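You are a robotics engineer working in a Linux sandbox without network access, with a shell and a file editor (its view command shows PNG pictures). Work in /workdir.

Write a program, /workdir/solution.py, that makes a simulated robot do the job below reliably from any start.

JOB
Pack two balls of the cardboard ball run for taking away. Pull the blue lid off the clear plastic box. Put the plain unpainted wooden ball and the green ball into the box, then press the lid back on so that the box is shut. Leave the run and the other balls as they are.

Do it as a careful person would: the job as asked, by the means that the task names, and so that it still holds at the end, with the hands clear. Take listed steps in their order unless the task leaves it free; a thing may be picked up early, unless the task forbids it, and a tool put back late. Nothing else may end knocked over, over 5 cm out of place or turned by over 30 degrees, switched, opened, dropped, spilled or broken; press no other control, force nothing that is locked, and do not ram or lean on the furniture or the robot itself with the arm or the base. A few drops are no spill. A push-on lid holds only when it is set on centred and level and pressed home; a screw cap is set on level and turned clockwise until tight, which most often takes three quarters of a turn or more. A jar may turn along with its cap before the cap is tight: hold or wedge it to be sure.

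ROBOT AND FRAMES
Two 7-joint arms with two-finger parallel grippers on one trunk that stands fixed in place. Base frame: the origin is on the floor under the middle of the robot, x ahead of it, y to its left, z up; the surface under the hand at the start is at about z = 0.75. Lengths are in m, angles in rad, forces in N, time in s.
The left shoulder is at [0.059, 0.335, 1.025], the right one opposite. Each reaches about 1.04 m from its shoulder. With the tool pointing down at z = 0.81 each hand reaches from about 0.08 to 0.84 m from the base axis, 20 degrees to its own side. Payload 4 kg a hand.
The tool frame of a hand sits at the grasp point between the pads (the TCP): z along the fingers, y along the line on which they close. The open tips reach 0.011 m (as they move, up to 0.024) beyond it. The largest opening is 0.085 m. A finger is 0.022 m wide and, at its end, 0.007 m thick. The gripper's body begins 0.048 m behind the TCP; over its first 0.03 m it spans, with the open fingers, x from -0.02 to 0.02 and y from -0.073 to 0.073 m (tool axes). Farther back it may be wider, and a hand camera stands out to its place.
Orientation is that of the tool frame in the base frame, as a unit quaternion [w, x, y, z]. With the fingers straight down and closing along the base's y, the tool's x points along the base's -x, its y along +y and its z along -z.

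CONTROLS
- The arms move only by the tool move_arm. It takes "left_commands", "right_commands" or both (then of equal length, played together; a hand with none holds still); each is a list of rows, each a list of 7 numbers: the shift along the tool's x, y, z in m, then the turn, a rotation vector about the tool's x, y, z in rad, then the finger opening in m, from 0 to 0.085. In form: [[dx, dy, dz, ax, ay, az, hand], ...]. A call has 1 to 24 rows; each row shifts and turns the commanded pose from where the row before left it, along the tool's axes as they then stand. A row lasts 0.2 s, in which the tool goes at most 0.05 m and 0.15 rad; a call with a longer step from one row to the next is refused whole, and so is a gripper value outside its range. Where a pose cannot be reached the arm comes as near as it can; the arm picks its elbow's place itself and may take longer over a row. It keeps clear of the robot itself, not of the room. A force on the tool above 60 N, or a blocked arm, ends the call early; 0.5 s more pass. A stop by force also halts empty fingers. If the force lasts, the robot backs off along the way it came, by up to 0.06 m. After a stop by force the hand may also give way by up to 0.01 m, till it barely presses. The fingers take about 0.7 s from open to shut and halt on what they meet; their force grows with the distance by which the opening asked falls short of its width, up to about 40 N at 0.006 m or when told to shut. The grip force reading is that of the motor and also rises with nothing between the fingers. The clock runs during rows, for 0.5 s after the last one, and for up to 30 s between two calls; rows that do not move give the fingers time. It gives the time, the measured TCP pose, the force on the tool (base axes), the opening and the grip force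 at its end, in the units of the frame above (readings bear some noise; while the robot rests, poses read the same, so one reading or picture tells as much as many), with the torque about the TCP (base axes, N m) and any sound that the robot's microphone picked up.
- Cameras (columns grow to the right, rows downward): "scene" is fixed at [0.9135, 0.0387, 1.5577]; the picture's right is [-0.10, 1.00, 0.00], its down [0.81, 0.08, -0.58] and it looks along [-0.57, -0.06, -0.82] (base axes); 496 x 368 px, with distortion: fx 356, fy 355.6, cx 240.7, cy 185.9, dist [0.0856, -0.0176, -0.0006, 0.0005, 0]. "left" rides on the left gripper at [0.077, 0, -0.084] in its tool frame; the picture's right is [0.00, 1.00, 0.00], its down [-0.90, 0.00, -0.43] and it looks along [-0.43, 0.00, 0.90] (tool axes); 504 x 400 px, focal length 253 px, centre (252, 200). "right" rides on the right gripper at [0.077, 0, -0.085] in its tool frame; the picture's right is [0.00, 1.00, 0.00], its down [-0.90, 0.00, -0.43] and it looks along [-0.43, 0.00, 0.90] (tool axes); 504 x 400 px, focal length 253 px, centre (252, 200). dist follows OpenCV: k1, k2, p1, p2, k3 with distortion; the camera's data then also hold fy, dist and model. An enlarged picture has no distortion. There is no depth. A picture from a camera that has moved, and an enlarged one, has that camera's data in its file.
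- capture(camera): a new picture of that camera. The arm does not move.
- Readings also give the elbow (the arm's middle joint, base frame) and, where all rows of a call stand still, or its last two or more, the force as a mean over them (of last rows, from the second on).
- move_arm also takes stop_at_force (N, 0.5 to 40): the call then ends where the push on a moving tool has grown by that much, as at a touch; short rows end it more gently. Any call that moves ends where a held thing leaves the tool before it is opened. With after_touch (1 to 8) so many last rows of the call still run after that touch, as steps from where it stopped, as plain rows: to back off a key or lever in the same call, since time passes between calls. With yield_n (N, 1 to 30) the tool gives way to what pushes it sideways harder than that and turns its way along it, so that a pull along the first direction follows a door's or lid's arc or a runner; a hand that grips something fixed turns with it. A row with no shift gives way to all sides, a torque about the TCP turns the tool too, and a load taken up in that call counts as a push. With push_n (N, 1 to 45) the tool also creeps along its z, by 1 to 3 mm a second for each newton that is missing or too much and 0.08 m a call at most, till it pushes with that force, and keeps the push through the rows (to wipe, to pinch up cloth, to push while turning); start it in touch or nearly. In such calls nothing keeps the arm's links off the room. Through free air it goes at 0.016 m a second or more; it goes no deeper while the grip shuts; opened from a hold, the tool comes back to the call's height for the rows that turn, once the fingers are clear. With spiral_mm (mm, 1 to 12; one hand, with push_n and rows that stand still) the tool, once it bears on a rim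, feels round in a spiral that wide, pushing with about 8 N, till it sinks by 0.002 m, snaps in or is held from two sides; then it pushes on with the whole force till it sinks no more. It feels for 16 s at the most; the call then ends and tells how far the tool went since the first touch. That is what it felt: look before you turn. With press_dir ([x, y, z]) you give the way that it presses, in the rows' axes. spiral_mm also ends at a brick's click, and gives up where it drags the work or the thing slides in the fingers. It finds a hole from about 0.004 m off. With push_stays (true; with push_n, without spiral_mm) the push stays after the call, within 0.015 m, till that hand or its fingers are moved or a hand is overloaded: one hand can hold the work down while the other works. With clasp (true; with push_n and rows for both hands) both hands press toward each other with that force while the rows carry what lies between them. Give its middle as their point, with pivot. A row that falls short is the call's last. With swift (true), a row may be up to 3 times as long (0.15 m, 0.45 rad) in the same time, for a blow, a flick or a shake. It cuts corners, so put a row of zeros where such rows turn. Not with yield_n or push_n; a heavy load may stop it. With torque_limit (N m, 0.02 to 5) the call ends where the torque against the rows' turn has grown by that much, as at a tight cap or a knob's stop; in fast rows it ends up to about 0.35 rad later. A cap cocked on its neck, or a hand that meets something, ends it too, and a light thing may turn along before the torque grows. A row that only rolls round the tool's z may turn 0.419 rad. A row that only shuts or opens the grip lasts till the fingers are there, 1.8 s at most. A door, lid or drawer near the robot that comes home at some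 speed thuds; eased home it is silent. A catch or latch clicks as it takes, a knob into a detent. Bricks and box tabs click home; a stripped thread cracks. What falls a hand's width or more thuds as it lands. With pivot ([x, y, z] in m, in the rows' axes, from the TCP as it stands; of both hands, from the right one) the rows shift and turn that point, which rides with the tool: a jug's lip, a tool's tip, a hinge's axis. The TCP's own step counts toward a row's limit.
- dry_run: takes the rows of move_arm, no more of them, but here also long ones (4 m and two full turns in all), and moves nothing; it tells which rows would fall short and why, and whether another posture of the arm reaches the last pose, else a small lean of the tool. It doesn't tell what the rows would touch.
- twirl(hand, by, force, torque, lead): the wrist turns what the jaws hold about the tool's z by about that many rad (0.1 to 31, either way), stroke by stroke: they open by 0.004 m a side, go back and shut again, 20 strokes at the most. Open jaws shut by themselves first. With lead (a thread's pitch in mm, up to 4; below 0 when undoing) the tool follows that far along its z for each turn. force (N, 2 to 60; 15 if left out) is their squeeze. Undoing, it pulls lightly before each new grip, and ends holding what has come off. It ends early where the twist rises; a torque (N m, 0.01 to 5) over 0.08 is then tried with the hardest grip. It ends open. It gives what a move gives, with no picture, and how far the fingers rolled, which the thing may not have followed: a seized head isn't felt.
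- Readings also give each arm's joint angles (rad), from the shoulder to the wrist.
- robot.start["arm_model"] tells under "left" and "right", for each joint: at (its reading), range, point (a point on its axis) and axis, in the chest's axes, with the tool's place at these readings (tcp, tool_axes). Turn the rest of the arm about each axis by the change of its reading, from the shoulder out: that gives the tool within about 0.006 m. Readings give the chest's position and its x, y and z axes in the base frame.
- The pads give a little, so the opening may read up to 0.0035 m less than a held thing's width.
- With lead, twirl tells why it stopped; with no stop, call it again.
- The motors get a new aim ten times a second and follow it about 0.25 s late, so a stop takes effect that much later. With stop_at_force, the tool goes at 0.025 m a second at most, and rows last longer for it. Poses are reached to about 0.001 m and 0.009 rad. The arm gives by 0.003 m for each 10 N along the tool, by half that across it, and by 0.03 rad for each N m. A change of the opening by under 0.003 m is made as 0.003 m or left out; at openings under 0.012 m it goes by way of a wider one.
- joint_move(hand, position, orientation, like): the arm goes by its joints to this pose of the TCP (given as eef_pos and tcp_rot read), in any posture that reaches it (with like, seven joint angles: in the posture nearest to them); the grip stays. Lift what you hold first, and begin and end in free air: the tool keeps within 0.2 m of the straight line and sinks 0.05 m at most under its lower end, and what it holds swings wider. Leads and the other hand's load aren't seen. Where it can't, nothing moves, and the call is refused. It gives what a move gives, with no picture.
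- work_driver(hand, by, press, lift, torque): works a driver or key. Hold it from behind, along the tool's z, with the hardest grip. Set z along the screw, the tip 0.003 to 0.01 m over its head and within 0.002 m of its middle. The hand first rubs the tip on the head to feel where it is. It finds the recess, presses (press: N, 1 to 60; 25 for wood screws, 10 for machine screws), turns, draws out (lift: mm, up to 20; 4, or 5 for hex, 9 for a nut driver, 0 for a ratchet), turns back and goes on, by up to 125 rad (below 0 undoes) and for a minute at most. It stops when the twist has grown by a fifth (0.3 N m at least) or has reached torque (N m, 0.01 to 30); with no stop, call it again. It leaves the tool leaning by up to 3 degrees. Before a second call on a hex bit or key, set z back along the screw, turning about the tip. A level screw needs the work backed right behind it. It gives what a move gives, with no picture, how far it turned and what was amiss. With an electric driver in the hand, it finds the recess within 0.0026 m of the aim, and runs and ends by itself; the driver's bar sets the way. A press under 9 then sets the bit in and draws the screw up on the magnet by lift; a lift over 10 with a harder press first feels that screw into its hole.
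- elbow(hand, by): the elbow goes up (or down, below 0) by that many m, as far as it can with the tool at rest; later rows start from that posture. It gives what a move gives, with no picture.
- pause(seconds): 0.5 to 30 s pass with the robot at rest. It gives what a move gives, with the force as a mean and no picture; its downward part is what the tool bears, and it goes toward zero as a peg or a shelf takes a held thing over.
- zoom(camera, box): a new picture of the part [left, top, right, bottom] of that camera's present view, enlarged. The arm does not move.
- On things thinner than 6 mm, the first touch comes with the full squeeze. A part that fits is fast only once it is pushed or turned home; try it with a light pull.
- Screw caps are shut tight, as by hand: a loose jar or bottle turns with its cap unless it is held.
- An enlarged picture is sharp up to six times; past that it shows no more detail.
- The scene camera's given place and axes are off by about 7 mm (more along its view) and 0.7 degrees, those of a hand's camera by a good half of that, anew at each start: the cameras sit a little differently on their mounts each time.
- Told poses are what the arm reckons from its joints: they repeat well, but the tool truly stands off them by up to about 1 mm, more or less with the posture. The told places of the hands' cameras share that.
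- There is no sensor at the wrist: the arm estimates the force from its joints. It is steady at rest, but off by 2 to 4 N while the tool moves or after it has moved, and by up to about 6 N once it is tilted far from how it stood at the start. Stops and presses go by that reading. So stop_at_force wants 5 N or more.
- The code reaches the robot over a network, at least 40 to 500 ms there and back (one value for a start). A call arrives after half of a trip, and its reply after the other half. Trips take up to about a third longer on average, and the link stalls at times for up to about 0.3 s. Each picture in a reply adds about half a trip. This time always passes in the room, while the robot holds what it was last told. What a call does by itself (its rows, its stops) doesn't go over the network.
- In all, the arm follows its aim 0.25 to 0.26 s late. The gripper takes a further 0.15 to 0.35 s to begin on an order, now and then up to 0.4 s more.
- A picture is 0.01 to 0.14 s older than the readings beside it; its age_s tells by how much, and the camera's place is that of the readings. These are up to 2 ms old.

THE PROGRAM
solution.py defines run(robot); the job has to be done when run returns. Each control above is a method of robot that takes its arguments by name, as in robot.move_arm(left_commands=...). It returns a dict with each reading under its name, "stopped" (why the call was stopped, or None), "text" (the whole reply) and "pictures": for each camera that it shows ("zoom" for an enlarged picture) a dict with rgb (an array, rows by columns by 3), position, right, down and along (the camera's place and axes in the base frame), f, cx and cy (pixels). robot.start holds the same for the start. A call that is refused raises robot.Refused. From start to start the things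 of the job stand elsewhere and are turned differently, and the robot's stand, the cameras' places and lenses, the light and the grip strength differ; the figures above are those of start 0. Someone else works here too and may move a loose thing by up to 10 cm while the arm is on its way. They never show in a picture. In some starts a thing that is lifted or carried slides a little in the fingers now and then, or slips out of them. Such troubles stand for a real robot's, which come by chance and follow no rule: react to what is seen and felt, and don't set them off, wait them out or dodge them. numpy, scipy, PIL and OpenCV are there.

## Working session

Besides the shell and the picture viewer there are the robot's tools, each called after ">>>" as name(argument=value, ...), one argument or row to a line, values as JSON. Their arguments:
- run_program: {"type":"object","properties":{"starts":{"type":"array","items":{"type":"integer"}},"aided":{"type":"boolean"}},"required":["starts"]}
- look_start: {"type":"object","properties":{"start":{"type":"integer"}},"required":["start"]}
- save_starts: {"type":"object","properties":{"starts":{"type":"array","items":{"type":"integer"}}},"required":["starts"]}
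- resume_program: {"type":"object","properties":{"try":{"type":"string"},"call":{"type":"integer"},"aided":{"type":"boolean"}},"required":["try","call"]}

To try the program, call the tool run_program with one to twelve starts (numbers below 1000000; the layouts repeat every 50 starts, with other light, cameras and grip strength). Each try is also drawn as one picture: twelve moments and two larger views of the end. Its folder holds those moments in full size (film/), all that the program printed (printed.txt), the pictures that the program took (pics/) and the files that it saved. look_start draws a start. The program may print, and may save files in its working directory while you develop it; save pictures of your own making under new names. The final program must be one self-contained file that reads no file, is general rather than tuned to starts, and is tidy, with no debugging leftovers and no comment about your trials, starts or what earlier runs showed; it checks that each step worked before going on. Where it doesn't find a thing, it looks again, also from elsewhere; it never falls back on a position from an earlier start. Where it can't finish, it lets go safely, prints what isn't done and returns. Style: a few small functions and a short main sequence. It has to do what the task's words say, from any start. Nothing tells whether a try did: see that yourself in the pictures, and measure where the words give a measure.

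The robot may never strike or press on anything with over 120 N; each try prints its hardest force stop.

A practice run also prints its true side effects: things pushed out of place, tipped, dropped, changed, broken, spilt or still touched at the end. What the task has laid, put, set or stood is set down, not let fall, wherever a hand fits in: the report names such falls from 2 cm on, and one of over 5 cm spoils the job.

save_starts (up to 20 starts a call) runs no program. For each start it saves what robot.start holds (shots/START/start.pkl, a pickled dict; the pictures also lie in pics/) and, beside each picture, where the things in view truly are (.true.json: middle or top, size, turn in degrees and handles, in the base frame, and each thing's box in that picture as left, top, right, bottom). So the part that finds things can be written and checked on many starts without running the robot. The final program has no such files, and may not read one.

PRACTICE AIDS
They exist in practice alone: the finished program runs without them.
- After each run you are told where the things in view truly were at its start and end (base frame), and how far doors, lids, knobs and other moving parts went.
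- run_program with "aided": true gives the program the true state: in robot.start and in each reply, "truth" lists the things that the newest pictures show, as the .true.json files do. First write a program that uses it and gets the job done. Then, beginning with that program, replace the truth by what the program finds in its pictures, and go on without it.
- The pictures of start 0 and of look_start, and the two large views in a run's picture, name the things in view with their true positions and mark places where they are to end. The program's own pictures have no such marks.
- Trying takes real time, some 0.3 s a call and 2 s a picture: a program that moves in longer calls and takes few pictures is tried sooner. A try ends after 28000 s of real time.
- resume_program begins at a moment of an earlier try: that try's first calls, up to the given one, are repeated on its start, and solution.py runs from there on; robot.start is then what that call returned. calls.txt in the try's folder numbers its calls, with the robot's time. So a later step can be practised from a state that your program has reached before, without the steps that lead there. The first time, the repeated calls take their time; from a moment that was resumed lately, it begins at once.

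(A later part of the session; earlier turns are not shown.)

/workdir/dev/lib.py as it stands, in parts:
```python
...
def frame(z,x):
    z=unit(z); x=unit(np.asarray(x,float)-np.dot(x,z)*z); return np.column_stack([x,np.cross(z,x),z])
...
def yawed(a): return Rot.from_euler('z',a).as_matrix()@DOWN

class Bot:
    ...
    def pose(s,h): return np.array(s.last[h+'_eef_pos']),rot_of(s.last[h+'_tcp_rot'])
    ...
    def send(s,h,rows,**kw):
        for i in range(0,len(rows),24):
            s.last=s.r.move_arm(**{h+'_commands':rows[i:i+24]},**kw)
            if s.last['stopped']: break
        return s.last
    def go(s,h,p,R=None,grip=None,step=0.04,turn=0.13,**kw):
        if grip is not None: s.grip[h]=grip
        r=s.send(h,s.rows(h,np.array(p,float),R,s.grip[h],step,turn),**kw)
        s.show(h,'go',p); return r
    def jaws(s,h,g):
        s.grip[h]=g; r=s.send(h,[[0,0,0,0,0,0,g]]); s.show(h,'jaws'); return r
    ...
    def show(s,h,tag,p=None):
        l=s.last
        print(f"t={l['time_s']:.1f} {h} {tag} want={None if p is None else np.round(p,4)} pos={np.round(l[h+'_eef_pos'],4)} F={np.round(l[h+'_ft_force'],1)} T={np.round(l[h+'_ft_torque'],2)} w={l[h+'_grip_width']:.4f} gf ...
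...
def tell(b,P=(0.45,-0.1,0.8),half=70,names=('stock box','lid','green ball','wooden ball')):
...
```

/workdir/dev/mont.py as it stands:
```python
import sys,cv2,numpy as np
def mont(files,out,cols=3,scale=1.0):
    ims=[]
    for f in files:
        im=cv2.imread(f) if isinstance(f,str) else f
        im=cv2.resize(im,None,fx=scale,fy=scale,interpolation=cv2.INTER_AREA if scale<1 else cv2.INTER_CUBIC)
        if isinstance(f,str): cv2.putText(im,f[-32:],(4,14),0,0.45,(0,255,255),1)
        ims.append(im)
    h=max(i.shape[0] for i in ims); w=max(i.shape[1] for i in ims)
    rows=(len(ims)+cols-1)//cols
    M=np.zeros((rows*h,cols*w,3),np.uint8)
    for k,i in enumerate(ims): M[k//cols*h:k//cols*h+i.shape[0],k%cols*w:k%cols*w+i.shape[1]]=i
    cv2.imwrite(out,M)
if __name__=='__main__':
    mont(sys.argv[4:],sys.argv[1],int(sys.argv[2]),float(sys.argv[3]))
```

>>> run_program(
  starts=[0],
  aided=true,
)

```text
start 0: the program ran to its end; ended at 25 s after 25 calls; force stops 0; side effects: stock box was pushed out of place; stock box/cap is still touched; picture: runs/005_start0/film.png
truly, at the start (base frame, m): stock box middle [0.45, -0.1, 0.78], turned -90.0 degrees; wooden ball middle [0.724, 0.007, 0.778], turned -90.0 degrees; green ball middle [0.465, 0.065, 0.759], turned -75.0 degrees; lid middle [0.45, -0.1, 0.809], turned -90.0 degrees; space key middle [0.625, 0.304, 0.854], slid to -0.0 (shut 0.0, open 0.002); left arrow key middle [0.661, 0.253, 0.854], slid to -0.0 (shut 0.0, open 0.002); alt key middle [0.589, 0.356, 0.854], slid to -0.0 (shut 0.0, open 0.002); up arrow key middle [0.673, 0.236, 0.854], slid to -0.0 (shut 0.0, open 0.002); fn key middle [0.577, 0.373, 0.854], slid to -0.0 (shut 0.0, open 0.002); down arrow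 key middle [0.685, 0.219, 0.854], slid to -0.0 (shut 0.0, open 0.002); N key middle [0.652, 0.306, 0.854], slid to -0.0 (shut 0.0, open 0.002); B key middle [0.642, 0.319, 0.854], slid to -0.0 (shut 0.0, open 0.002); M key middle [0.661, 0.292, 0.854], slid to -0.0 (shut 0.0, open 0.002); V key middle [0.633, 0.333, 0.854], slid to -0.0 (shut 0.0, open 0.002); ctrl key middle [0.565, 0.39, 0.854], slid to -0.0 (shut 0.0, open 0.002); comma key middle [0.671, 0.278, 0.854], slid to -0.0 (shut 0.0, open 0.002)
truly, at the end (base frame, m): stock box middle [0.452, -0.101, 0.818], turned -90.0 degrees; wooden ball middle [0.724, 0.007, 0.778], turned -90.0 degrees; green ball middle [0.465, 0.065, 0.759], turned -75.0 degrees; lid middle [0.452, -0.101, 0.848], turned -90.0 degrees; ctrl key middle [0.565, 0.39, 0.854], slid to -0.0 (shut 0.0, open 0.002); fn key middle [0.577, 0.373, 0.854], slid to -0.0 (shut 0.0, open 0.002); alt key middle [0.589, 0.356, 0.854], slid to -0.0 (shut 0.0, open 0.002); left shift key middle [0.588, 0.396, 0.854], slid to -0.0 (shut 0.0, open 0.002); Z key middle [0.604, 0.374, 0.854], slid to -0.0 (shut 0.0, open 0.002); X key middle [0.613, 0.36, 0.854], slid to -0.0 (shut 0.0, open 0.002); space key middle [0.625, 0.304, 0.854], slid to -0.0 (shut 0.0, open 0.002); C key middle [0.623, 0.346, 0.854], slid to -0.0 (shut 0.0, open 0.002); V key middle [0.633, 0.333, 0.854], slid to -0.0 (shut 0.0, open 0.002); caps key middle [0.605, 0.412, 0.854], slid to -0.0 (shut 0.0, open 0.002); A key middle [0.618, 0.394, 0.854], slid to -0.0 (shut 0.0, open 0.002); S key middle [0.627, 0.38, 0.854], slid to -0.0 (shut 0.0, open 0.002)
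truly, parts that move: space key slides from 0 (shut) to 2 (open) mm: -0 at the start, -0 to -0 on the way, -0 at the end; left arrow key slides from 0 (shut) to 2 (open) mm: -0 at the start, -0 to -0 on the way, -0 at the end; alt key slides from 0 (shut) to 2 (open) mm: -0 at the start, -0 to -0 on the way, -0 at the end; up arrow key slides from 0 (shut) to 2 (open) mm: -0 at the start, -0 to -0 on the way, -0 at the end; fn key slides from 0 (shut) to 2 (open) mm: -0 at the start, -0 to -0 on the way, -0 at the end; down arrow key slides from 0 (shut) to 2 (open) mm: -0 at the start, -0 to -0 on the way, -0 at the end; N key slides from 0 (shut) to 2 (open) mm: -0 at the start, -0 to -0 on the way, -0 at the end; B key slides from 0 (shut) to 2 (open) mm: -0 at the start, -0 to -0 on the way, -0 at the end
 0), ('wooden ball', [0.724, 0.007, 0.778], -90.0, 61), ('green ball', [0.465, 0.065, 0.759], -75.0, 0), ('lid', [0.451, -0.1, 0.809], -90.0, 0)]
t=12.4 right go want=[ 0.4083 -0.1001  0.8397] pos=[ 0.4079 -0.0997  0.8384] F=[ 0.  -0.2 -1. ] T=[ 0.07  0.08 -0.05] w=0.0120 gf=40.1 stop= []
t=13.5 right pause want=None pos=[ 0.4082 -0.0997  0.8384] F=[ 0.2  0.  -1.4] T=[ 0.05  0.09 -0.05] w=0.0120 gf=40.3 stop= []
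    TRUTH [('stock box', [0.452, -0.101, 0.781], -90.0, 0), ('wooden ball', [0.724, 0.007, 0.778], -90.0, 61), ('green ball', [0.465, 0.065, 0.759], -75.0, 0), ('lid', [0.452, -0.1, 0.81], -90.0, 0)]
t=14.8 right go want=[ 0.4083 -0.1001  0.8427] pos=[ 0.408  -0.0999  0.8421] F=[ 2.1  0.3 -2.8] T=[-0.1  0.2 -0.1] w=0.0120 gf=39.9 stop= []
t=15.8 right pause want=None pos=[ 0.4078 -0.0999  0.8419] F=[ 2.2  0.5 -2.9] T=[-0.15  0.22 -0.11] w=0.0120 gf=39.6 stop= []
    TRUTH [('stock box', [0.452, -0.101, 0.784], -90.0, 0), ('wooden ball', [0.724, 0.007, 0.778], -90.0, 61), ('green ball', [0.465, 0.065, 0.759], -75.0, 0), ('lid', [0.452, -0.101, 0.813], -90.0, 0)]
t=17.1 right go want=[ 0.4083 -0.1001  0.8467] pos=[ 0.4087 -0.1004  0.848 ] F=[ 0.8  0.6 -3.6] T=[-0.17  0.   -0.13] w=0.0120 gf=39.4 stop= []
t=18.1 right pause want=None pos=[ 0.4086 -0.1004  0.8477] F=[ 0.9  0.7 -3.6] T=[-0.18  0.   -0.12] w=0.0120 gf=40.2 stop= []
    TRUTH [('stock box', [0.452, -0.1, 0.79], -90.0, 0), ('wooden ball', [0.724, 0.007, 0.778], -90.0, 61), ('green ball', [0.465, 0.065, 0.759], -75.0, 0), ('lid', [0.452, -0.1, 0.819], -90.0, 0)]
t=19.8 right go want=[ 0.4083 -0.1001  0.8567] pos=[ 0.4079 -0.1003  0.8568] F=[ 1.3  0.5 -3.8] T=[-0.14  0.2  -0.2 ] w=0.0120 gf=39.9 stop= []
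t=20.8 right pause want=None pos=[ 0.4078 -0.1005  0.8565] F=[ 1.5  0.2 -3.7] T=[-0.1   0.22 -0.2 ] w=0.0120 gf=39.9 stop= []
    TRUTH [('stock box', [0.452, -0.101, 0.799], -90.0, 0), ('wooden ball', [0.724, 0.007, 0.778], -90.0, 61), ('green ball', [0.465, 0.065, 0.759], -75.0, 0), ('lid', [0.452, -0.101, 0.828], -90.0, 0)]
t=23.7 right go want=[ 0.4083 -0.1001  0.8767] pos=[ 0.4083 -0.1006  0.8762] F=[ 1.5  1.  -4.5] T=[-0.14  0.18 -0.13] w=0.0120 gf=39.9 stop= []
t=24.8 right pause want=None pos=[ 0.4083 -0.1006  0.8763] F=[ 1.5  1.  -4.7] T=[-0.13  0.19 -0.14] w=0.0120 gf=39.7 stop= []
    TRUTH [('stock box', [0.452, -0.101, 0.818], -90.0, 0), ('wooden ball', [0.724, 0.007, 0.778], -90.0, 61), ('green ball', [0.465, 0.065, 0.759], -75.0, 0), ('lid', [0.452, -0.101, 0.848], -90.0, 0)]
```

```bash
cd /workdir; cat > dev/e4.py <<'E'
def run(robot):
    b=Bot(robot)
    c=np.array([0.45,-0.1,0.0])
    b.go('left',[0.43,0.2,1.05])
    th=np.radians(20)
    R=frame([0,np.cos(th),-np.sin(th)],[0,0,1])
    b.go('right',c+[0,-0.14,0.92],R)
    b.go('right',c+[0,-0.12,0.79],R)
    b.go('right',c+[0,-0.11,0.772],R,step=0.01)
    print(b.last['text'])
    robot.capture(camera='right')
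    b.go('right',c+[0,-0.052,0.772],R,step=0.005,stop_at_force=8)
    tell(b)
    robot.capture(camera='right')
    b.jaws('right',0.06)
    b.last=robot.pause(seconds=0.5); b.show('right','pause')
    tell(b)
    robot.capture(camera='right')
    RL=yawed(-np.pi/2)
    rows=b.rows('left',c+[-0.043,-0.02,0.95],RL,0.03,0.1,0.4)
    print(robot.dry_run(left_commands=rows)['text'])
    b.go('left',c+[-0.043,-0.02,0.95],RL,grip=0.03)
    print(b.last['text'])
    robot.capture(camera='left')
    robot.capture(camera='scene')
E
cat dev/lib.py dev/e4.py > solution.py
```

```text
(no output)
```

>>> run_program(
  starts=[0],
  aided=true,
)

```text
start 0: the program ran to its end; ended at 17 s after 16 calls; force stops 0; side effects: stock box is still touched; picture: runs/006_start0/film.png
truly, at the start (base frame, m): stock box middle [0.45, -0.1, 0.78], turned -90.0 degrees; wooden ball middle [0.724, 0.007, 0.778], turned -90.0 degrees; green ball middle [0.465, 0.065, 0.759], turned -75.0 degrees; lid middle [0.45, -0.1, 0.809], turned -90.0 degrees; space key middle [0.625, 0.304, 0.854], slid to -0.0 (shut 0.0, open 0.002); left arrow key middle [0.661, 0.253, 0.854], slid to -0.0 (shut 0.0, open 0.002); alt key middle [0.589, 0.356, 0.854], slid to -0.0 (shut 0.0, open 0.002); up arrow key middle [0.673, 0.236, 0.854], slid to -0.0 (shut 0.0, open 0.002); fn key middle [0.577, 0.373, 0.854], slid to -0.0 (shut 0.0, open 0.002); down arrow key middle [0.685, 0.219, 0.854], slid to -0.0 (shut 0.0, open 0.002); N key middle [0.652, 0.306, 0.854], slid to -0.0 (shut 0.0, open 0.002); B key middle [0.642, 0.319, 0.854], slid to -0.0 (shut 0.0, open 0.002); M key middle [0.661, 0.292, 0.854], slid to -0.0 (shut 0.0, open 0.002); V key middle [0.633, 0.333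, 0.854], slid to -0.0 (shut 0.0, open 0.002); ctrl key middle [0.565, 0.39, 0.854], slid to -0.0 (shut 0.0, open 0.002); comma key middle [0.671, 0.278, 0.854], slid to -0.0 (shut 0.0, open 0.002)
truly, at the end (base frame, m): stock box middle [0.451, -0.099, 0.78], turned -90.0 degrees; wooden ball middle [0.724, 0.007, 0.778], turned -90.0 degrees; green ball middle [0.465, 0.065, 0.759], turned -75.0 degrees; lid middle [0.451, -0.099, 0.809], turned -90.0 degrees; craft stick middle [0.495, -0.5, 0.751], turned -78.0 degrees; cardboard ball run middle [0.807, -0.219, 0.855], turned -90.0 degrees; carrying handle middle [0.627, 0.242, 0.793], turned to 0.0 degrees (shut 0.0, open 90.0); right arrow key middle [0.696, 0.202, 0.854], slid to -0.0 (shut 0.0, open 0.002); down arrow key middle [0.685, 0.219, 0.854], slid to -0.0 (shut 0.0, open 0.002)
truly, parts that move: space key slides from 0 (shut) to 2 (open) mm: -0 at the start, -0 to -0 on the way, -0 at the end; left arrow key slides from 0 (shut) to 2 (open) mm: -0 at the start, -0 to -0 on the way, -0 at the end; alt key slides from 0 (shut) to 2 (open) mm: -0 at the start, -0 to -0 on the way, -0 at the end; up arrow key slides from 0 (shut) to 2 (open) mm: -0 at the start, -0 to -0 on the way, -0 at the end; fn key slides from 0 (shut) to 2 (open) mm: -0 at the start, -0 to -0 on the way, -0 at the end; down arrow key slides from 0 (shut) to 2 (open) mm: -0 at the start, -0 to -0 on the way, -0 at the end; N key slides from 0 (shut) to 2 (open) mm: -0 at the start, -0 to -0 on the way, -0 at the end; B key slides from 0 (shut) to 2 (open) mm: -0 at the start, -0 to -0 on the way, -0 at the end
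99, 0.2, 1.0505]
left_tcp_rot: [0.0, 0.0, 1.0, 0.0]
left_ft_force: [0.9, -0.3, -1.4]
left_ft_torque: [-0.08, 0.12, 0.12]
left_grip_width: 0.0853
left_grip_force: 0.1
left_joint angles: [-0.421, 0.377, -1.063, 1.585, 0.335, 1.377, 2.463]
left_elbow: [0.1929, 0.399, 1.4179]
right_eef_pos: [0.4499, -0.2101, 0.7717]
right_tcp_rot: [-0.403, 0.579, 0.581, 0.406]
right_ft_force: [-0.7, -1.1, -1.6]
right_ft_torque: [0.21, 0.18, -0.25]
right_grip_width: 0.0853
right_grip_force: 0.0
right_joint angles: [-0.813, 1.297, -0.581, 1.84, -0.658, 0.848, 2.651]
right_elbow: [0.3331, -0.6281, 1.1421]
right joints allow a turn about the tool's z of: [6.109, -1.92]
chest position: [-0.0002, 0.0001, 1.0249]
chest axes: [[1.0, 0.0, 0.0], [0.0, 1.0, 0.0], [0.0, 0.0, 1.0]]
t=10.2 right go want=[ 0.45  -0.152  0.772] pos=[ 0.4503 -0.1532  0.7727] F=[-0.4 -2.4 -1.5] T=[ 0.2   0.   -0.29] w=0.0853 gf=0.1 stop= []
    TRUTH [('stock box', [0.45, -0.1, 0.78], -90.0, 0), ('wooden ball', [0.724, 0.007, 0.778], -90.0, 61), ('green ball', [0.465, 0.065, 0.759], -75.0, 0), ('lid', [0.45, -0.1, 0.809], -90.0, 0)]
t=11.8 right jaws want=None pos=[ 0.4504 -0.1534  0.773 ] F=[ 0.  -3.3 -0.8] T=[ 0.23  0.02 -0.24] w=0.0775 gf=39.6 stop= []
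t=12.8 right pause want=None pos=[ 0.4504 -0.1534  0.773 ] F=[ 0.  -3.1 -0.6] T=[ 0.23  0.   -0.24] w=0.0775 gf=40.2 stop= []
    TRUTH [('stock box', [0.451, -0.099, 0.78], -90.0, 0), ('wooden ball', [0.724, 0.007, 0.778], -90.0, 61), ('green ball', [0.465, 0.065, 0.759], -75.0, 0), ('lid', [0.451, -0.099, 0.809], -90.0, 0)]
every row is in reach
t=16.7 left go want=[ 0.407 -0.12   0.95 ] pos=[ 0.4073 -0.1195  0.9499] F=[-0.2  1.8 -0.7] T=[-0.37  0.03 -0.01] w=0.0300 gf=0.0 stop= []
time_s: 16.7
left_eef_pos: [0.4073, -0.1195, 0.9499]
left_tcp_rot: [0.0, 0.705, 0.709, -0.002]
left_ft_force: [-0.2, 1.8, -0.7]
left_ft_torque: [-0.37, 0.03, -0.01]
left_grip_width: 0.03
left_grip_force: 0.0
left_joint angles: [0.435, 1.304, -1.855, 1.148, 1.428, 1.93, 3.058]
left_elbow: [0.432, 0.1719, 1.142]
right_eef_pos: [0.4504, -0.1531, 0.773]
right_tcp_rot: [-0.406, 0.578, 0.58, 0.405]
right_ft_force: [0.0, -2.3, -0.5]
right_ft_torque: [0.2, 0.02, -0.23]
right_grip_width: 0.0775
right_grip_force: 40.1
right_joint angles: [-0.737, 1.328, -0.649, 1.895, -0.745, 0.714, 2.681]
right_elbow: [0.357, -0.6089, 1.13]
left joints allow a turn about the tool's z of: [0.0, -6.283]
chest position: [-0.0002, 0.0001, 1.0249]
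chest axes: [[1.0, 0.0, 0.0], [0.0, 1.0, 0.0], [0.0, 0.0, 1.0]]
```

```bash
cd /workdir; python3 dev/mont.py view/a.png 4 0.95 $(ls runs/006_start0/pics/*.png | grep -v 000_) runs/006_start0/film/11*; cat runs/006_start0/calls.txt
```

```text
1 1.0 s move_arm
2 4.5 s move_arm
3 6.0 s move_arm
4 7.2 s move_arm
5 7.2 s capture
6 10.2 s move_arm
7 10.3 s zoom
8 10.4 s capture
9 11.8 s move_arm
10 12.8 s pause
11 12.9 s zoom
12 13.0 s capture
13 13.1 s dry_run
14 16.7 s move_arm
15 16.8 s capture
16 16.9 s capture
```

View /workdir/view/a.png

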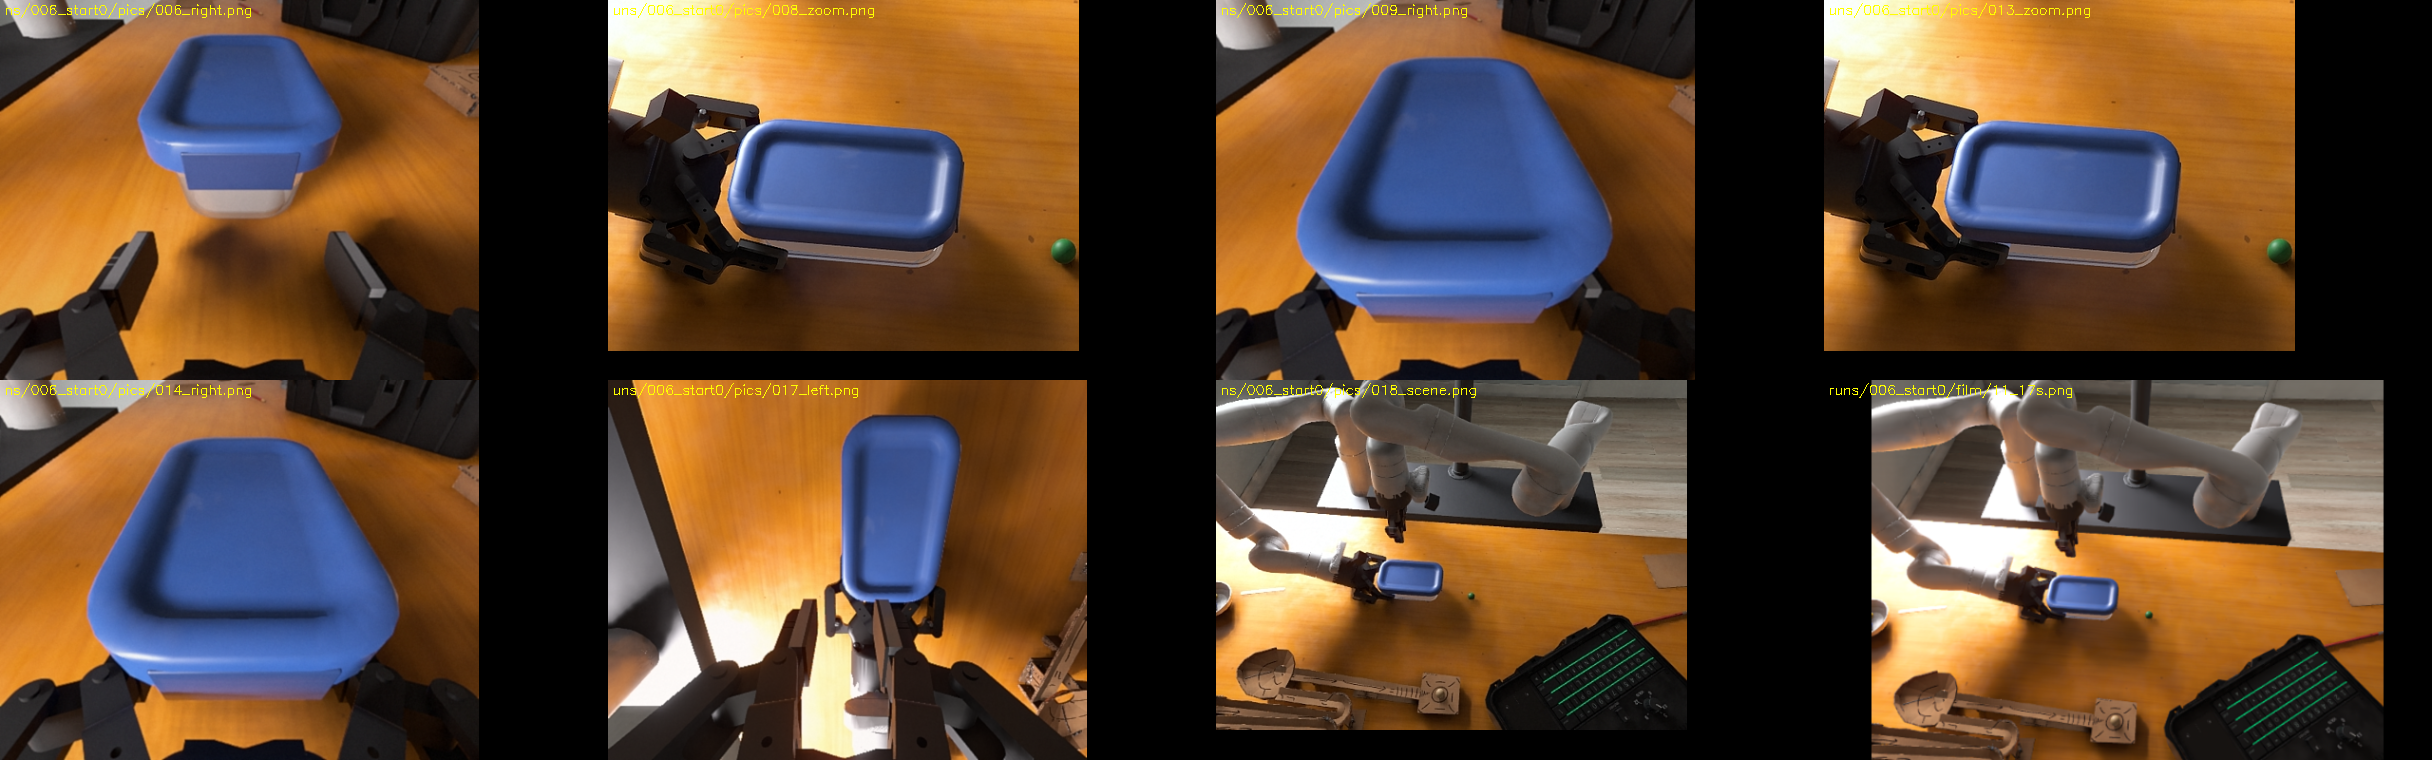

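```bash
cd /workdir; cat > dev/e5.py <<'E'
def run(robot):
    b=Bot(robot); b.grip['right']=0.06; b.grip['left']=0.03
    R=yawed(-np.pi/2)
    x,y=0.408,-0.12
    b.go('left',[x,y,0.85],R)
    b.go('left',[x,y,0.83],R,step=0.003,stop_at_force=6)
    p,_=b.pose('left')
    b.go('left',p+[0,0,0.0008],R)
    b.jaws('left',0.0)
    b.last=robot.pause(seconds=1); b.show('left','pause'); b.show('right','pause')
    robot.capture(camera='left')
    tell(b)
    for k in range(10):
        b.send('left',[[0,0,-0.002,0,0,0,0]]); b.show('left','up'); b.show('right','   ')
    tell(b)
    robot.capture(camera='right')
    b.go('left',p+[0,0,0.05],R,step=0.01)
    tell(b)
    robot.capture(camera='right')
    robot.capture(camera='left')
E
cat dev/lib.py dev/e5.py > solution.py
```

```text
(no output)
```

>>> resume_program(
  try="006_start0",
  call=16,
  aided=true,
)

```text
start 0: the program ran to its end; ended at 33 s after 23 calls; force stops 0; side effects: stock box is still touched; stock box/cap is still touched; picture: runs/007_start0/film.png
truly, at the start (base frame, m): stock box middle [0.45, -0.1, 0.78], turned -90.0 degrees; wooden ball middle [0.724, 0.007, 0.778], turned -90.0 degrees; green ball middle [0.465, 0.065, 0.759], turned -75.0 degrees; lid middle [0.45, -0.1, 0.809], turned -90.0 degrees; space key middle [0.625, 0.304, 0.854], slid to -0.0 (shut 0.0, open 0.002); left arrow key middle [0.661, 0.253, 0.854], slid to -0.0 (shut 0.0, open 0.002); alt key middle [0.589, 0.356, 0.854], slid to -0.0 (shut 0.0, open 0.002); up arrow key middle [0.673, 0.236, 0.854], slid to -0.0 (shut 0.0, open 0.002); fn key middle [0.577, 0.373, 0.854], slid to -0.0 (shut 0.0, open 0.002); down arrow key middle [0.685, 0.219, 0.854], slid to -0.0 (shut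 0.0, open 0.002); N key middle [0.652, 0.306, 0.854], slid to -0.0 (shut 0.0, open 0.002); B key middle [0.642, 0.319, 0.854], slid to -0.0 (shut 0.0, open 0.002); M key middle [0.661, 0.292, 0.854], slid to -0.0 (shut 0.0, open 0.002); V key middle [0.633, 0.333, 0.854], slid to -0.0 (shut 0.0, open 0.002); ctrl key middle [0.565, 0.39, 0.854], slid to -0.0 (shut 0.0, open 0.002); comma key middle [0.671, 0.278, 0.854], slid to -0.0 (shut 0.0, open 0.002)
truly, at the end (base frame, m): stock box middle [0.451, -0.099, 0.78], turned -90.0 degrees; wooden ball middle [0.724, 0.007, 0.778], turned -90.0 degrees; green ball middle [0.465, 0.065, 0.759], turned -75.0 degrees; lid middle [0.452, -0.099, 0.859], turned -90.0 degrees; craft stick middle [0.495, -0.5, 0.751], turned -78.0 degrees; cardboard ball run middle [0.807, -0.219, 0.855], turned -90.0 degrees; carrying handle middle [0.627, 0.242, 0.793], turned to 0.0 degrees (shut 0.0, open 90.0); right arrow key middle [0.696, 0.202, 0.854], slid to -0.0 (shut 0.0, open 0.002); down arrow key middle [0.685, 0.219, 0.854], slid to -0.0 (shut 0.0, open 0.002); up arrow key middle [0.673, 0.236, 0.854], slid to -0.0 (shut 0.0, open 0.002)
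truly, parts that move: space key slides from 0 (shut) to 2 (open) mm: -0 at the start, -0 to -0 on the way, -0 at the end; left arrow key slides from 0 (shut) to 2 (open) mm: -0 at the start, -0 to -0 on the way, -0 at the end; alt key slides from 0 (shut) to 2 (open) mm: -0 at the start, -0 to -0 on the way, -0 at the end; up arrow key slides from 0 (shut) to 2 (open) mm: -0 at the start, -0 to -0 on the way, -0 at the end; fn key slides from 0 (shut) to 2 (open) mm: -0 at the start, -0 to -0 on the way, -0 at the end; down arrow key slides from 0 (shut) to 2 (open) mm: -0 at the start, -0 to -0 on the way, -0 at the end; N key slides from 0 (shut) to 2 (open) mm: -0 at the start, -0 to -0 on the way, -0 at the end; B key slides from 0 (shut) to 2 (open) mm: -0 at the start, -0 to -0 on the way, -0 at the end
t up want=None pos=[ 0.4086 -0.1198  0.8438] F=[-1.7  1.1 -1.7] T=[-0.11 -0.06 -0.04] w=0.0120 gf=39.8 stop= []
t=26.3 right     want=None pos=[ 0.4505 -0.1532  0.7729] F=[-0.8 -1.9  0.3] T=[ 0.13 -0.03 -0.37] w=0.0775 gf=39.8 stop= []
t=27.0 left up want=None pos=[ 0.4086 -0.1201  0.8458] F=[ 0.6  0.8 -1.3] T=[-0.08  0.19  0.06] w=0.0120 gf=40.3 stop= []
t=27.0 right     want=None pos=[ 0.4505 -0.1532  0.7729] F=[-0.5 -2.   0.1] T=[ 0.15 -0.01 -0.36] w=0.0775 gf=39.7 stop= []
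t=27.8 left up want=None pos=[ 0.4087 -0.1202  0.8482] F=[ 1.4  0.9 -1.3] T=[-0.21  0.33 -0.04] w=0.0120 gf=40.0 stop= []
t=27.8 right     want=None pos=[ 0.4505 -0.1532  0.773 ] F=[-0.5 -2.  -0.1] T=[ 0.16  0.05 -0.3 ] w=0.0775 gf=40.0 stop= []
t=28.5 left up want=None pos=[ 0.4086 -0.1201  0.8502] F=[ 0.2  1.4 -1.2] T=[-0.16  0.07 -0.04] w=0.0120 gf=39.8 stop= []
t=28.5 right     want=None pos=[ 0.4505 -0.1532  0.7729] F=[-0.6 -2.1  0. ] T=[ 0.18  0.03 -0.29] w=0.0775 gf=39.7 stop= []
t=29.3 left up want=None pos=[ 0.4085 -0.1202  0.8522] F=[-0.1  1.  -2.2] T=[-0.16  0.08  0.01] w=0.0120 gf=40.5 stop= []
t=29.3 right     want=None pos=[ 0.4505 -0.1532  0.7729] F=[-0.2 -2.2  0.2] T=[ 0.12 -0.03 -0.27] w=0.0775 gf=39.3 stop= []
t=30.1 left up want=None pos=[ 0.4086 -0.12    0.8541] F=[-0.9  0.7 -0.7] T=[-0.19 -0.09 -0.14] w=0.0120 gf=40.2 stop= []
t=30.1 right     want=None pos=[ 0.4505 -0.1532  0.7729] F=[-0.7 -2.1  0.1] T=[ 0.15  0.01 -0.33] w=0.0775 gf=40.1 stop= []
t=30.8 left up want=None pos=[ 0.4086 -0.1201  0.8559] F=[0.4 0.2 0. ] T=[-0.05  0.19 -0.11] w=0.0120 gf=39.6 stop= []
t=30.8 right     want=None pos=[ 0.4505 -0.1531  0.7729] F=[-0.7 -2.2  0.3] T=[ 0.17  0.04 -0.29] w=0.0775 gf=39.5 stop= []
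t=31.6 left up want=None pos=[ 0.4086 -0.1202  0.8578] F=[ 0.6  1.  -1.3] T=[-0.24  0.08 -0.17] w=0.0120 gf=40.3 stop= []
t=31.6 right     want=None pos=[ 0.4505 -0.1531  0.7729] F=[-0.5 -1.9  0.1] T=[ 0.14  0.01 -0.26] w=0.0775 gf=39.7 stop= []
    TRUTH [('stock box', [0.451, -0.099, 0.78], -90.0, 0), ('wooden ball', [0.724, 0.007, 0.778], -90.0, 61), ('green ball', [0.465, 0.065, 0.759], -75.0, 0), ('lid', [0.451, -0.1, 0.829], -90.0, 0)]
t=33.0 left go want=[ 0.4092 -0.1198  0.8872] pos=[ 0.409  -0.1198  0.8871] F=[-1.   0.7 -0.4] T=[-0.19 -0.24 -0.12] w=0.0120 gf=40.1 stop= []
    TRUTH [('stock box', [0.451, -0.099, 0.78], -90.0, 0), ('wooden ball', [0.724, 0.007, 0.778], -90.0, 61), ('green ball', [0.465, 0.065, 0.759], -75.0, 0), ('lid', [0.452, -0.099, 0.859], -90.0, 0)]
```

```bash
cd /workdir; head -18 runs/007_start0/printed.txt; python3 dev/mont.py view/a.png 4 0.95 $(ls runs/007_start0/pics/*.png | grep -v 000_); tail -8 runs/007_start0/calls.txt
```

```text
t=18.1 left go want=[ 0.408 -0.12   0.85 ] pos=[ 0.408  -0.1197  0.8499] F=[1.1 0.6 1.7] T=[-0.17  0.14  0.13] w=0.0300 gf=0.0 stop= []
t=20.1 left go want=[ 0.408 -0.12   0.83 ] pos=[ 0.4092 -0.1198  0.8372] F=[-0.3 -1.3  0.2] T=[ 0.04 -0.02 -0.1 ] w=0.0300 gf=0.0 stop=stopped in row 7 (left hand): the force on the tool changed by as much []
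t=20.9 left go want=[ 0.4092 -0.1198  0.838 ] pos=[ 0.4082 -0.1199  0.8374] F=[ 0.3 -0.1  0.3] T=[-0.11 -0.04 -0.13] w=0.0305 gf=0.1 stop= []
t=22.2 left jaws want=None pos=[ 0.4085 -0.12    0.838 ] F=[-2.1  0.4  0.7] T=[-0.04 -0.07  0.02] w=0.0120 gf=40.0 stop= []
t=23.8 left pause want=None pos=[ 0.4087 -0.12    0.838 ] F=[-2.2  0.3  0.6] T=[-0.04 -0.06  0.09] w=0.0120 gf=39.9 stop= []
t=23.8 right pause want=None pos=[ 0.4506 -0.1532  0.7729] F=[ 0.2 -3.2 -0.3] T=[ 0.21  0.04 -0.41] w=0.0775 gf=39.8 stop= []
    TRUTH [('stock box', [0.451, -0.099, 0.78], -90.0, 0), ('wooden ball', [0.724, 0.007, 0.778], -90.0, 61), ('green ball', [0.465, 0.065, 0.759], -75.0, 0), ('lid', [0.451, -0.099, 0.809], -90.0, 0)]
t=24.8 left up want=None pos=[ 0.4086 -0.1197  0.8385] F=[-1.7  0.  -4.2] T=[-0.05 -0.04  0.09] w=0.0120 gf=39.0 stop= []
t=24.8 right     want=None pos=[ 0.4503 -0.1529  0.7732] F=[ 0.  -2.5  0. ] T=[ 0.26  0.06 -0.32] w=0.0775 gf=39.4 stop= []
t=25.5 left up want=None pos=[ 0.4087 -0.1198  0.8419] F=[-1.3  0.6 -1.9] T=[-0.19 -0.11 -0.01] w=0.0120 gf=39.7 stop= ['heard: pop']
t=25.5 right     want=None pos=[ 0.4505 -0.1531  0.7729] F=[-0.8 -1.8  0.5] T=[ 0.13  0.   -0.32] w=0.0775 gf=39.6 stop= ['heard: pop']
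t=26.3 left up want=None pos=[ 0.4086 -0.1198  0.8438] F=[-1.7  1.1 -1.7] T=[-0.11 -0.06 -0.04] w=0.0120 gf=39.8 stop= []
t=26.3 right     want=None pos=[ 0.4505 -0.1532  0.7729] F=[-0.8 -1.9  0.3] T=[ 0.13 -0.03 -0.37] w=0.0775 gf=39.8 stop= []
t=27.0 left up want=None pos=[ 0.4086 -0.1201  0.8458] F=[ 0.6  0.8 -1.3] T=[-0.08  0.19  0.06] w=0.0120 gf=40.3 stop= []
t=27.0 right     want=None pos=[ 0.4505 -0.1532  0.7729] F=[-0.5 -2.   0.1] T=[ 0.15 -0.01 -0.36] w=0.0775 gf=39.7 stop= []
t=27.8 left up want=None pos=[ 0.4087 -0.1202  0.8482] F=[ 1.4  0.9 -1.3] T=[-0.21  0.33 -0.04] w=0.0120 gf=40.0 stop= []
t=27.8 right     want=None pos=[ 0.4505 -0.1532  0.773 ] F=[-0.5 -2.  -0.1] T=[ 0.16  0.05 -0.3 ] w=0.0775 gf=40.0 stop= []
t=28.5 left up want=None pos=[ 0.4086 -0.1201  0.8502] F=[ 0.2  1.4 -1.2] T=[-0.16  0.07 -0.04] w=0.0120 gf=39.8 stop= []
32 30.8 s move_arm
33 31.6 s move_arm
34 31.8 s zoom
35 31.8 s capture
36 33.0 s move_arm
37 33.1 s zoom
38 33.2 s capture
39 33.3 s capture
```

View /workdir/view/a.png

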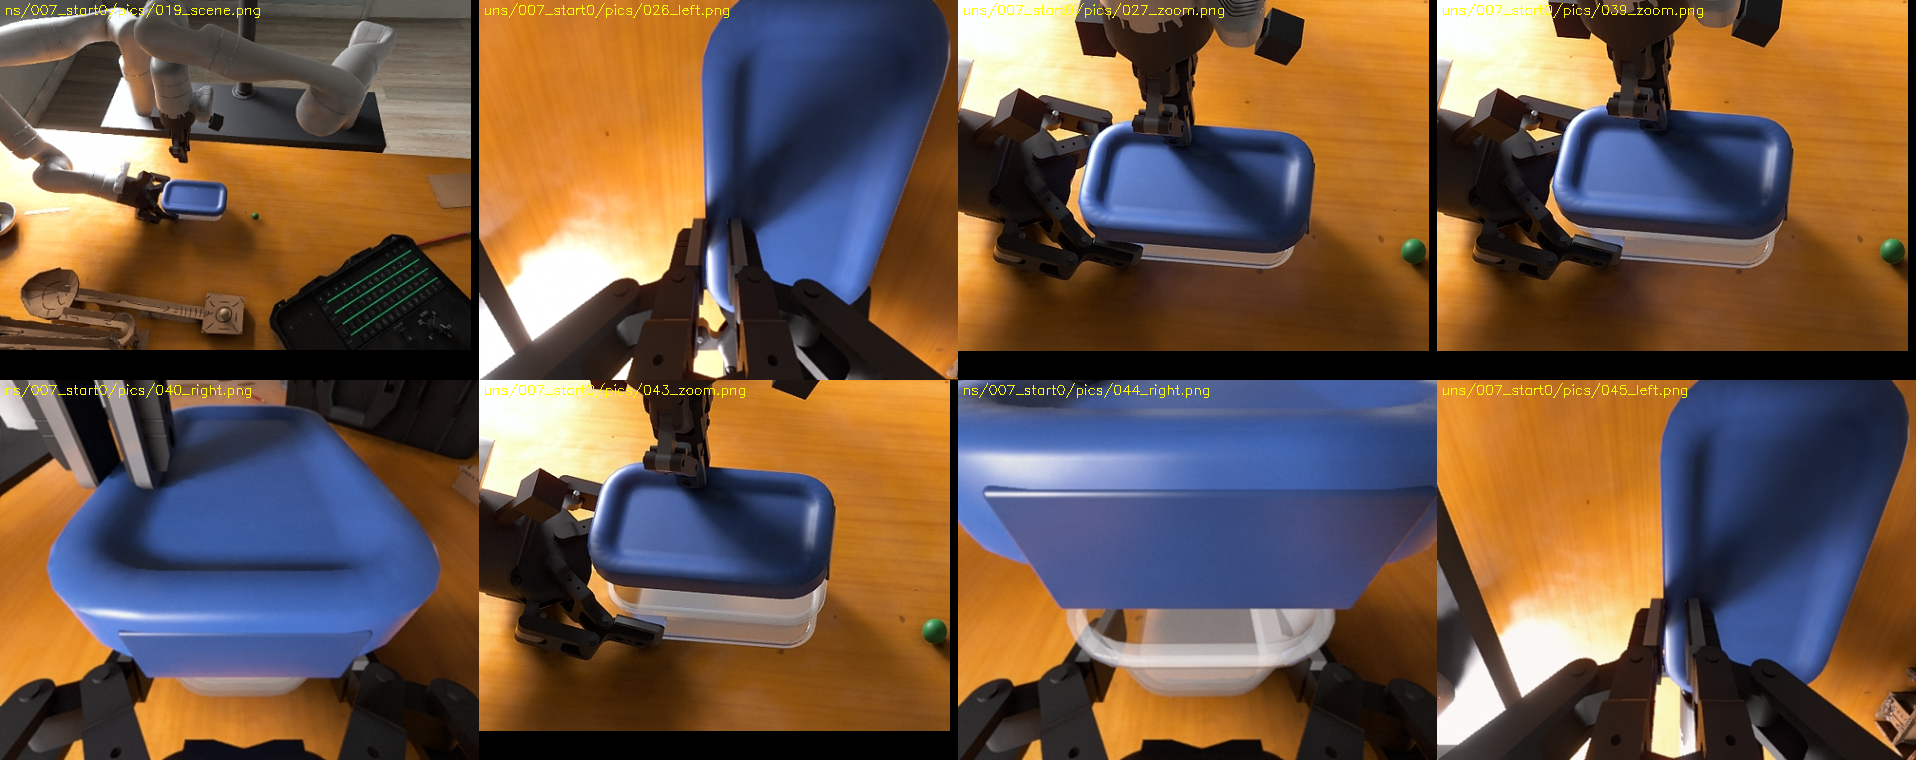

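```bash
cd /workdir; cat > dev/e6.py <<'E'
def run(robot):
    b=Bot(robot); b.grip['right']=0.06; b.grip['left']=0.0
    R=yawed(-np.pi/2)
    x,y=0.4086,-0.12
    b.go('left',[x,y,0.856],R,step=0.01)
    for k in range(10):
        b.send('left',[[0,0,0.0015,0,0,0,0]]); b.show('left','down')
        if b.last['left_ft_force'][2]>3: break
    tell(b)
    robot.capture(camera='right')
    b.jaws('left',0.025)
    b.go('left',[x,y,0.87],R,step=0.01)
    tell(b)
    robot.capture(camera='right')
    b.go('left',[0.451,-0.1,0.87],R,grip=0.0)
    b.go('left',[0.451,-0.1,0.848],R,step=0.01)
    for k in range(22):
        b.send('left',[[0,0,0.001,0,0,0,0]]); b.show('left','press')
        if b.last['left_ft_force'][2]>35: break
    tell(b)
    b.go('left',[0.451,-0.1,0.9],R,step=0.01)
    tell(b)
    robot.capture(camera='right')
E
cat dev/lib.py dev/e6.py > solution.py
```

```text
(no output)
```

>>> resume_program(
  try="007_start0",
  call=39,
  aided=true,
)

```text
start 0: the program ran to its end; ended at 63 s after 43 calls; force stops 0; side effects: stock box is still touched; picture: runs/008_start0/film.png
truly, at the start (base frame, m): stock box middle [0.45, -0.1, 0.78], turned -90.0 degrees; wooden ball middle [0.724, 0.007, 0.778], turned -90.0 degrees; green ball middle [0.465, 0.065, 0.759], turned -75.0 degrees; lid middle [0.45, -0.1, 0.809], turned -90.0 degrees; space key middle [0.625, 0.304, 0.854], slid to -0.0 (shut 0.0, open 0.002); left arrow key middle [0.661, 0.253, 0.854], slid to -0.0 (shut 0.0, open 0.002); alt key middle [0.589, 0.356, 0.854], slid to -0.0 (shut 0.0, open 0.002); up arrow key middle [0.673, 0.236, 0.854], slid to -0.0 (shut 0.0, open 0.002); fn key middle [0.577, 0.373, 0.854], slid to -0.0 (shut 0.0, open 0.002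); down arrow key middle [0.685, 0.219, 0.854], slid to -0.0 (shut 0.0, open 0.002); N key middle [0.652, 0.306, 0.854], slid to -0.0 (shut 0.0, open 0.002); B key middle [0.642, 0.319, 0.854], slid to -0.0 (shut 0.0, open 0.002); M key middle [0.661, 0.292, 0.854], slid to -0.0 (shut 0.0, open 0.002); V key middle [0.633, 0.333, 0.854], slid to -0.0 (shut 0.0, open 0.002); ctrl key middle [0.565, 0.39, 0.854], slid to -0.0 (shut 0.0, open 0.002); comma key middle [0.671, 0.278, 0.854], slid to -0.0 (shut 0.0, open 0.002)
truly, at the end (base frame, m): stock box middle [0.451, -0.099, 0.78], turned -90.0 degrees; wooden ball middle [0.724, 0.007, 0.778], turned -90.0 degrees; green ball middle [0.465, 0.065, 0.759], turned -75.0 degrees; lid middle [0.451, -0.099, 0.811], turned -90.0 degrees; craft stick middle [0.495, -0.5, 0.751], turned -78.0 degrees; cardboard ball run middle [0.807, -0.219, 0.855], turned -90.0 degrees; carrying handle middle [0.627, 0.242, 0.793], turned to 0.0 degrees (shut 0.0, open 90.0); right arrow key middle [0.696, 0.202, 0.854], slid to -0.0 (shut 0.0, open 0.002); down arrow key middle [0.685, 0.219, 0.854], slid to -0.0 (shut 0.0, open 0.002); up arrow key middle [0.673, 0.236, 0.854], slid to -0.0 (shut 0.0, open 0.002); left arrow key middle [0.661, 0.253, 0.854], slid to -0.0 (shut 0.0, open 0.002); right shift key middle [0.708, 0.225, 0.854], slid to -0.0 (shut 0.0, open 0.002); slash key middle [0.69, 0.251, 0.854], slid to -0.0 (shut 0.0, open 0.002); full stop key middle [0.68, 0.265, 0.854], slid to -0.0 (shut 0.0, open 0.002); enter key middle [0.729, 0.235, 0.854], slid to -0.0 (shut 0.0, open 0.002); comma key middle [0.671, 0.278, 0.854], slid to -0.0 (shut 0.0, open 0.002)
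truly, parts that move: space key slides from 0 (shut) to 2 (open) mm: -0 at the start, -0 to -0 on the way, -0 at the end; left arrow key slides from 0 (shut) to 2 (open) mm: -0 at the start, -0 to -0 on the way, -0 at the end; alt key slides from 0 (shut) to 2 (open) mm: -0 at the start, -0 to -0 on the way, -0 at the end; up arrow key slides from 0 (shut) to 2 (open) mm: -0 at the start, -0 to -0 on the way, -0 at the end; fn key slides from 0 (shut) to 2 (open) mm: -0 at the start, -0 to -0 on the way, -0 at the end; down arrow key slides from 0 (shut) to 2 (open) mm: -0 at the start, -0 to -0 on the way, -0 at the end; N key slides from 0 (shut) to 2 (open) mm: -0 at the start, -0 to -0 on the way, -0 at the end; B key slides from 0 (shut) to 2 (open) mm: -0 at the start, -0 to -0 on the way, -0 at the end
os=[ 0.4328 -0.1059  0.8557] F=[-1.2  1.3 -1.1] T=[-0.41 -0.24  0.09] w=0.0000 gf=32.6 stop= []
t=51.1 left press want=None pos=[ 0.4328 -0.106   0.8552] F=[-0.8  1.5 -1.5] T=[-0.32 -0.19  0.  ] w=0.0000 gf=32.0 stop= []
t=51.9 left press want=None pos=[ 0.4331 -0.1056  0.8544] F=[ 0.4 -0.5 -1.3] T=[-0.09 -0.08 -0.02] w=0.0000 gf=32.1 stop= []
t=52.6 left press want=None pos=[ 0.4332 -0.1058  0.853 ] F=[ 0.2  0.7 -1.1] T=[-0.16  0.02 -0.17] w=0.0000 gf=31.9 stop= []
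t=53.4 left press want=None pos=[ 0.4329 -0.1057  0.8518] F=[-0.5  0.5  0.2] T=[-0.16 -0.06 -0.03] w=0.0000 gf=31.9 stop= []
t=54.2 left press want=None pos=[ 0.4329 -0.1057  0.8509] F=[-0.3  0.   1.3] T=[-0.2   0.09 -0.06] w=0.0000 gf=32.1 stop= []
t=54.9 left press want=None pos=[ 0.4328 -0.1058  0.8497] F=[0.3 0.1 0.7] T=[-0.26  0.03 -0.07] w=0.0000 gf=32.3 stop= []
t=55.7 left press want=None pos=[ 0.4328 -0.1057  0.8488] F=[1.6 0.3 0.5] T=[-0.2   0.07  0.02] w=0.0000 gf=31.8 stop= []
t=56.4 left press want=None pos=[ 0.4327 -0.1057  0.8489] F=[1.6 0.4 0.5] T=[-0.21  0.09  0.03] w=0.0000 gf=32.5 stop= []
t=57.2 left press want=None pos=[ 0.4327 -0.1059  0.8473] F=[ 1.   0.5 -0.2] T=[-0.15  0.01  0.08] w=0.0000 gf=31.9 stop= []
t=57.9 left press want=None pos=[ 0.4329 -0.1059  0.8462] F=[0.9 0.2 0.1] T=[-0.1   0.08  0.07] w=0.0000 gf=32.3 stop= []
t=58.7 left press want=None pos=[ 0.4328 -0.1058  0.8452] F=[ 0.5 -0.9 -0.4] T=[0.04 0.2  0.09] w=0.0000 gf=31.8 stop= []
t=59.6 left press want=None pos=[ 0.4327 -0.1059  0.8438] F=[-0.5  0.4 -0.2] T=[-0.15  0.05  0.08] w=0.0000 gf=31.8 stop= []
t=60.4 left press want=None pos=[ 0.4326 -0.1058  0.8433] F=[ 0.1  0.1 -0.5] T=[-0.08  0.08 -0.03] w=0.0000 gf=32.2 stop= []
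t=61.1 left press want=None pos=[ 0.4326 -0.1058  0.8419] F=[-0.3  0.3 -0.3] T=[-0.04  0.13 -0.09] w=0.0000 gf=32.7 stop= []
t=61.9 left press want=None pos=[ 0.4327 -0.1059  0.8409] F=[ 1.1  1.5 -1.1] T=[-0.28  0.19 -0.07] w=0.0000 gf=31.8 stop= []
    TRUTH [('stock box', [0.451, -0.099, 0.78], -90.0, 0), ('wooden ball', [0.724, 0.007, 0.778], -90.0, 61), ('green ball', [0.465, 0.065, 0.759], -75.0, 0), ('lid', [0.451, -0.099, 0.811], -90.0, 0)]
t=63.1 left go want=[ 0.451 -0.1    0.9  ] pos=[ 0.4366 -0.1037  0.8573] F=[ 0.9  1.8 -1.4] T=[-0.29  0.22 -0.1 ] w=0.0000 gf=32.2 stop= []
    TRUTH [('stock box', [0.451, -0.099, 0.78], -90.0, 0), ('wooden ball', [0.724, 0.007, 0.778], -90.0, 61), ('green ball', [0.465, 0.065, 0.759], -75.0, 0), ('lid', [0.451, -0.099, 0.811], -90.0, 0)]
```

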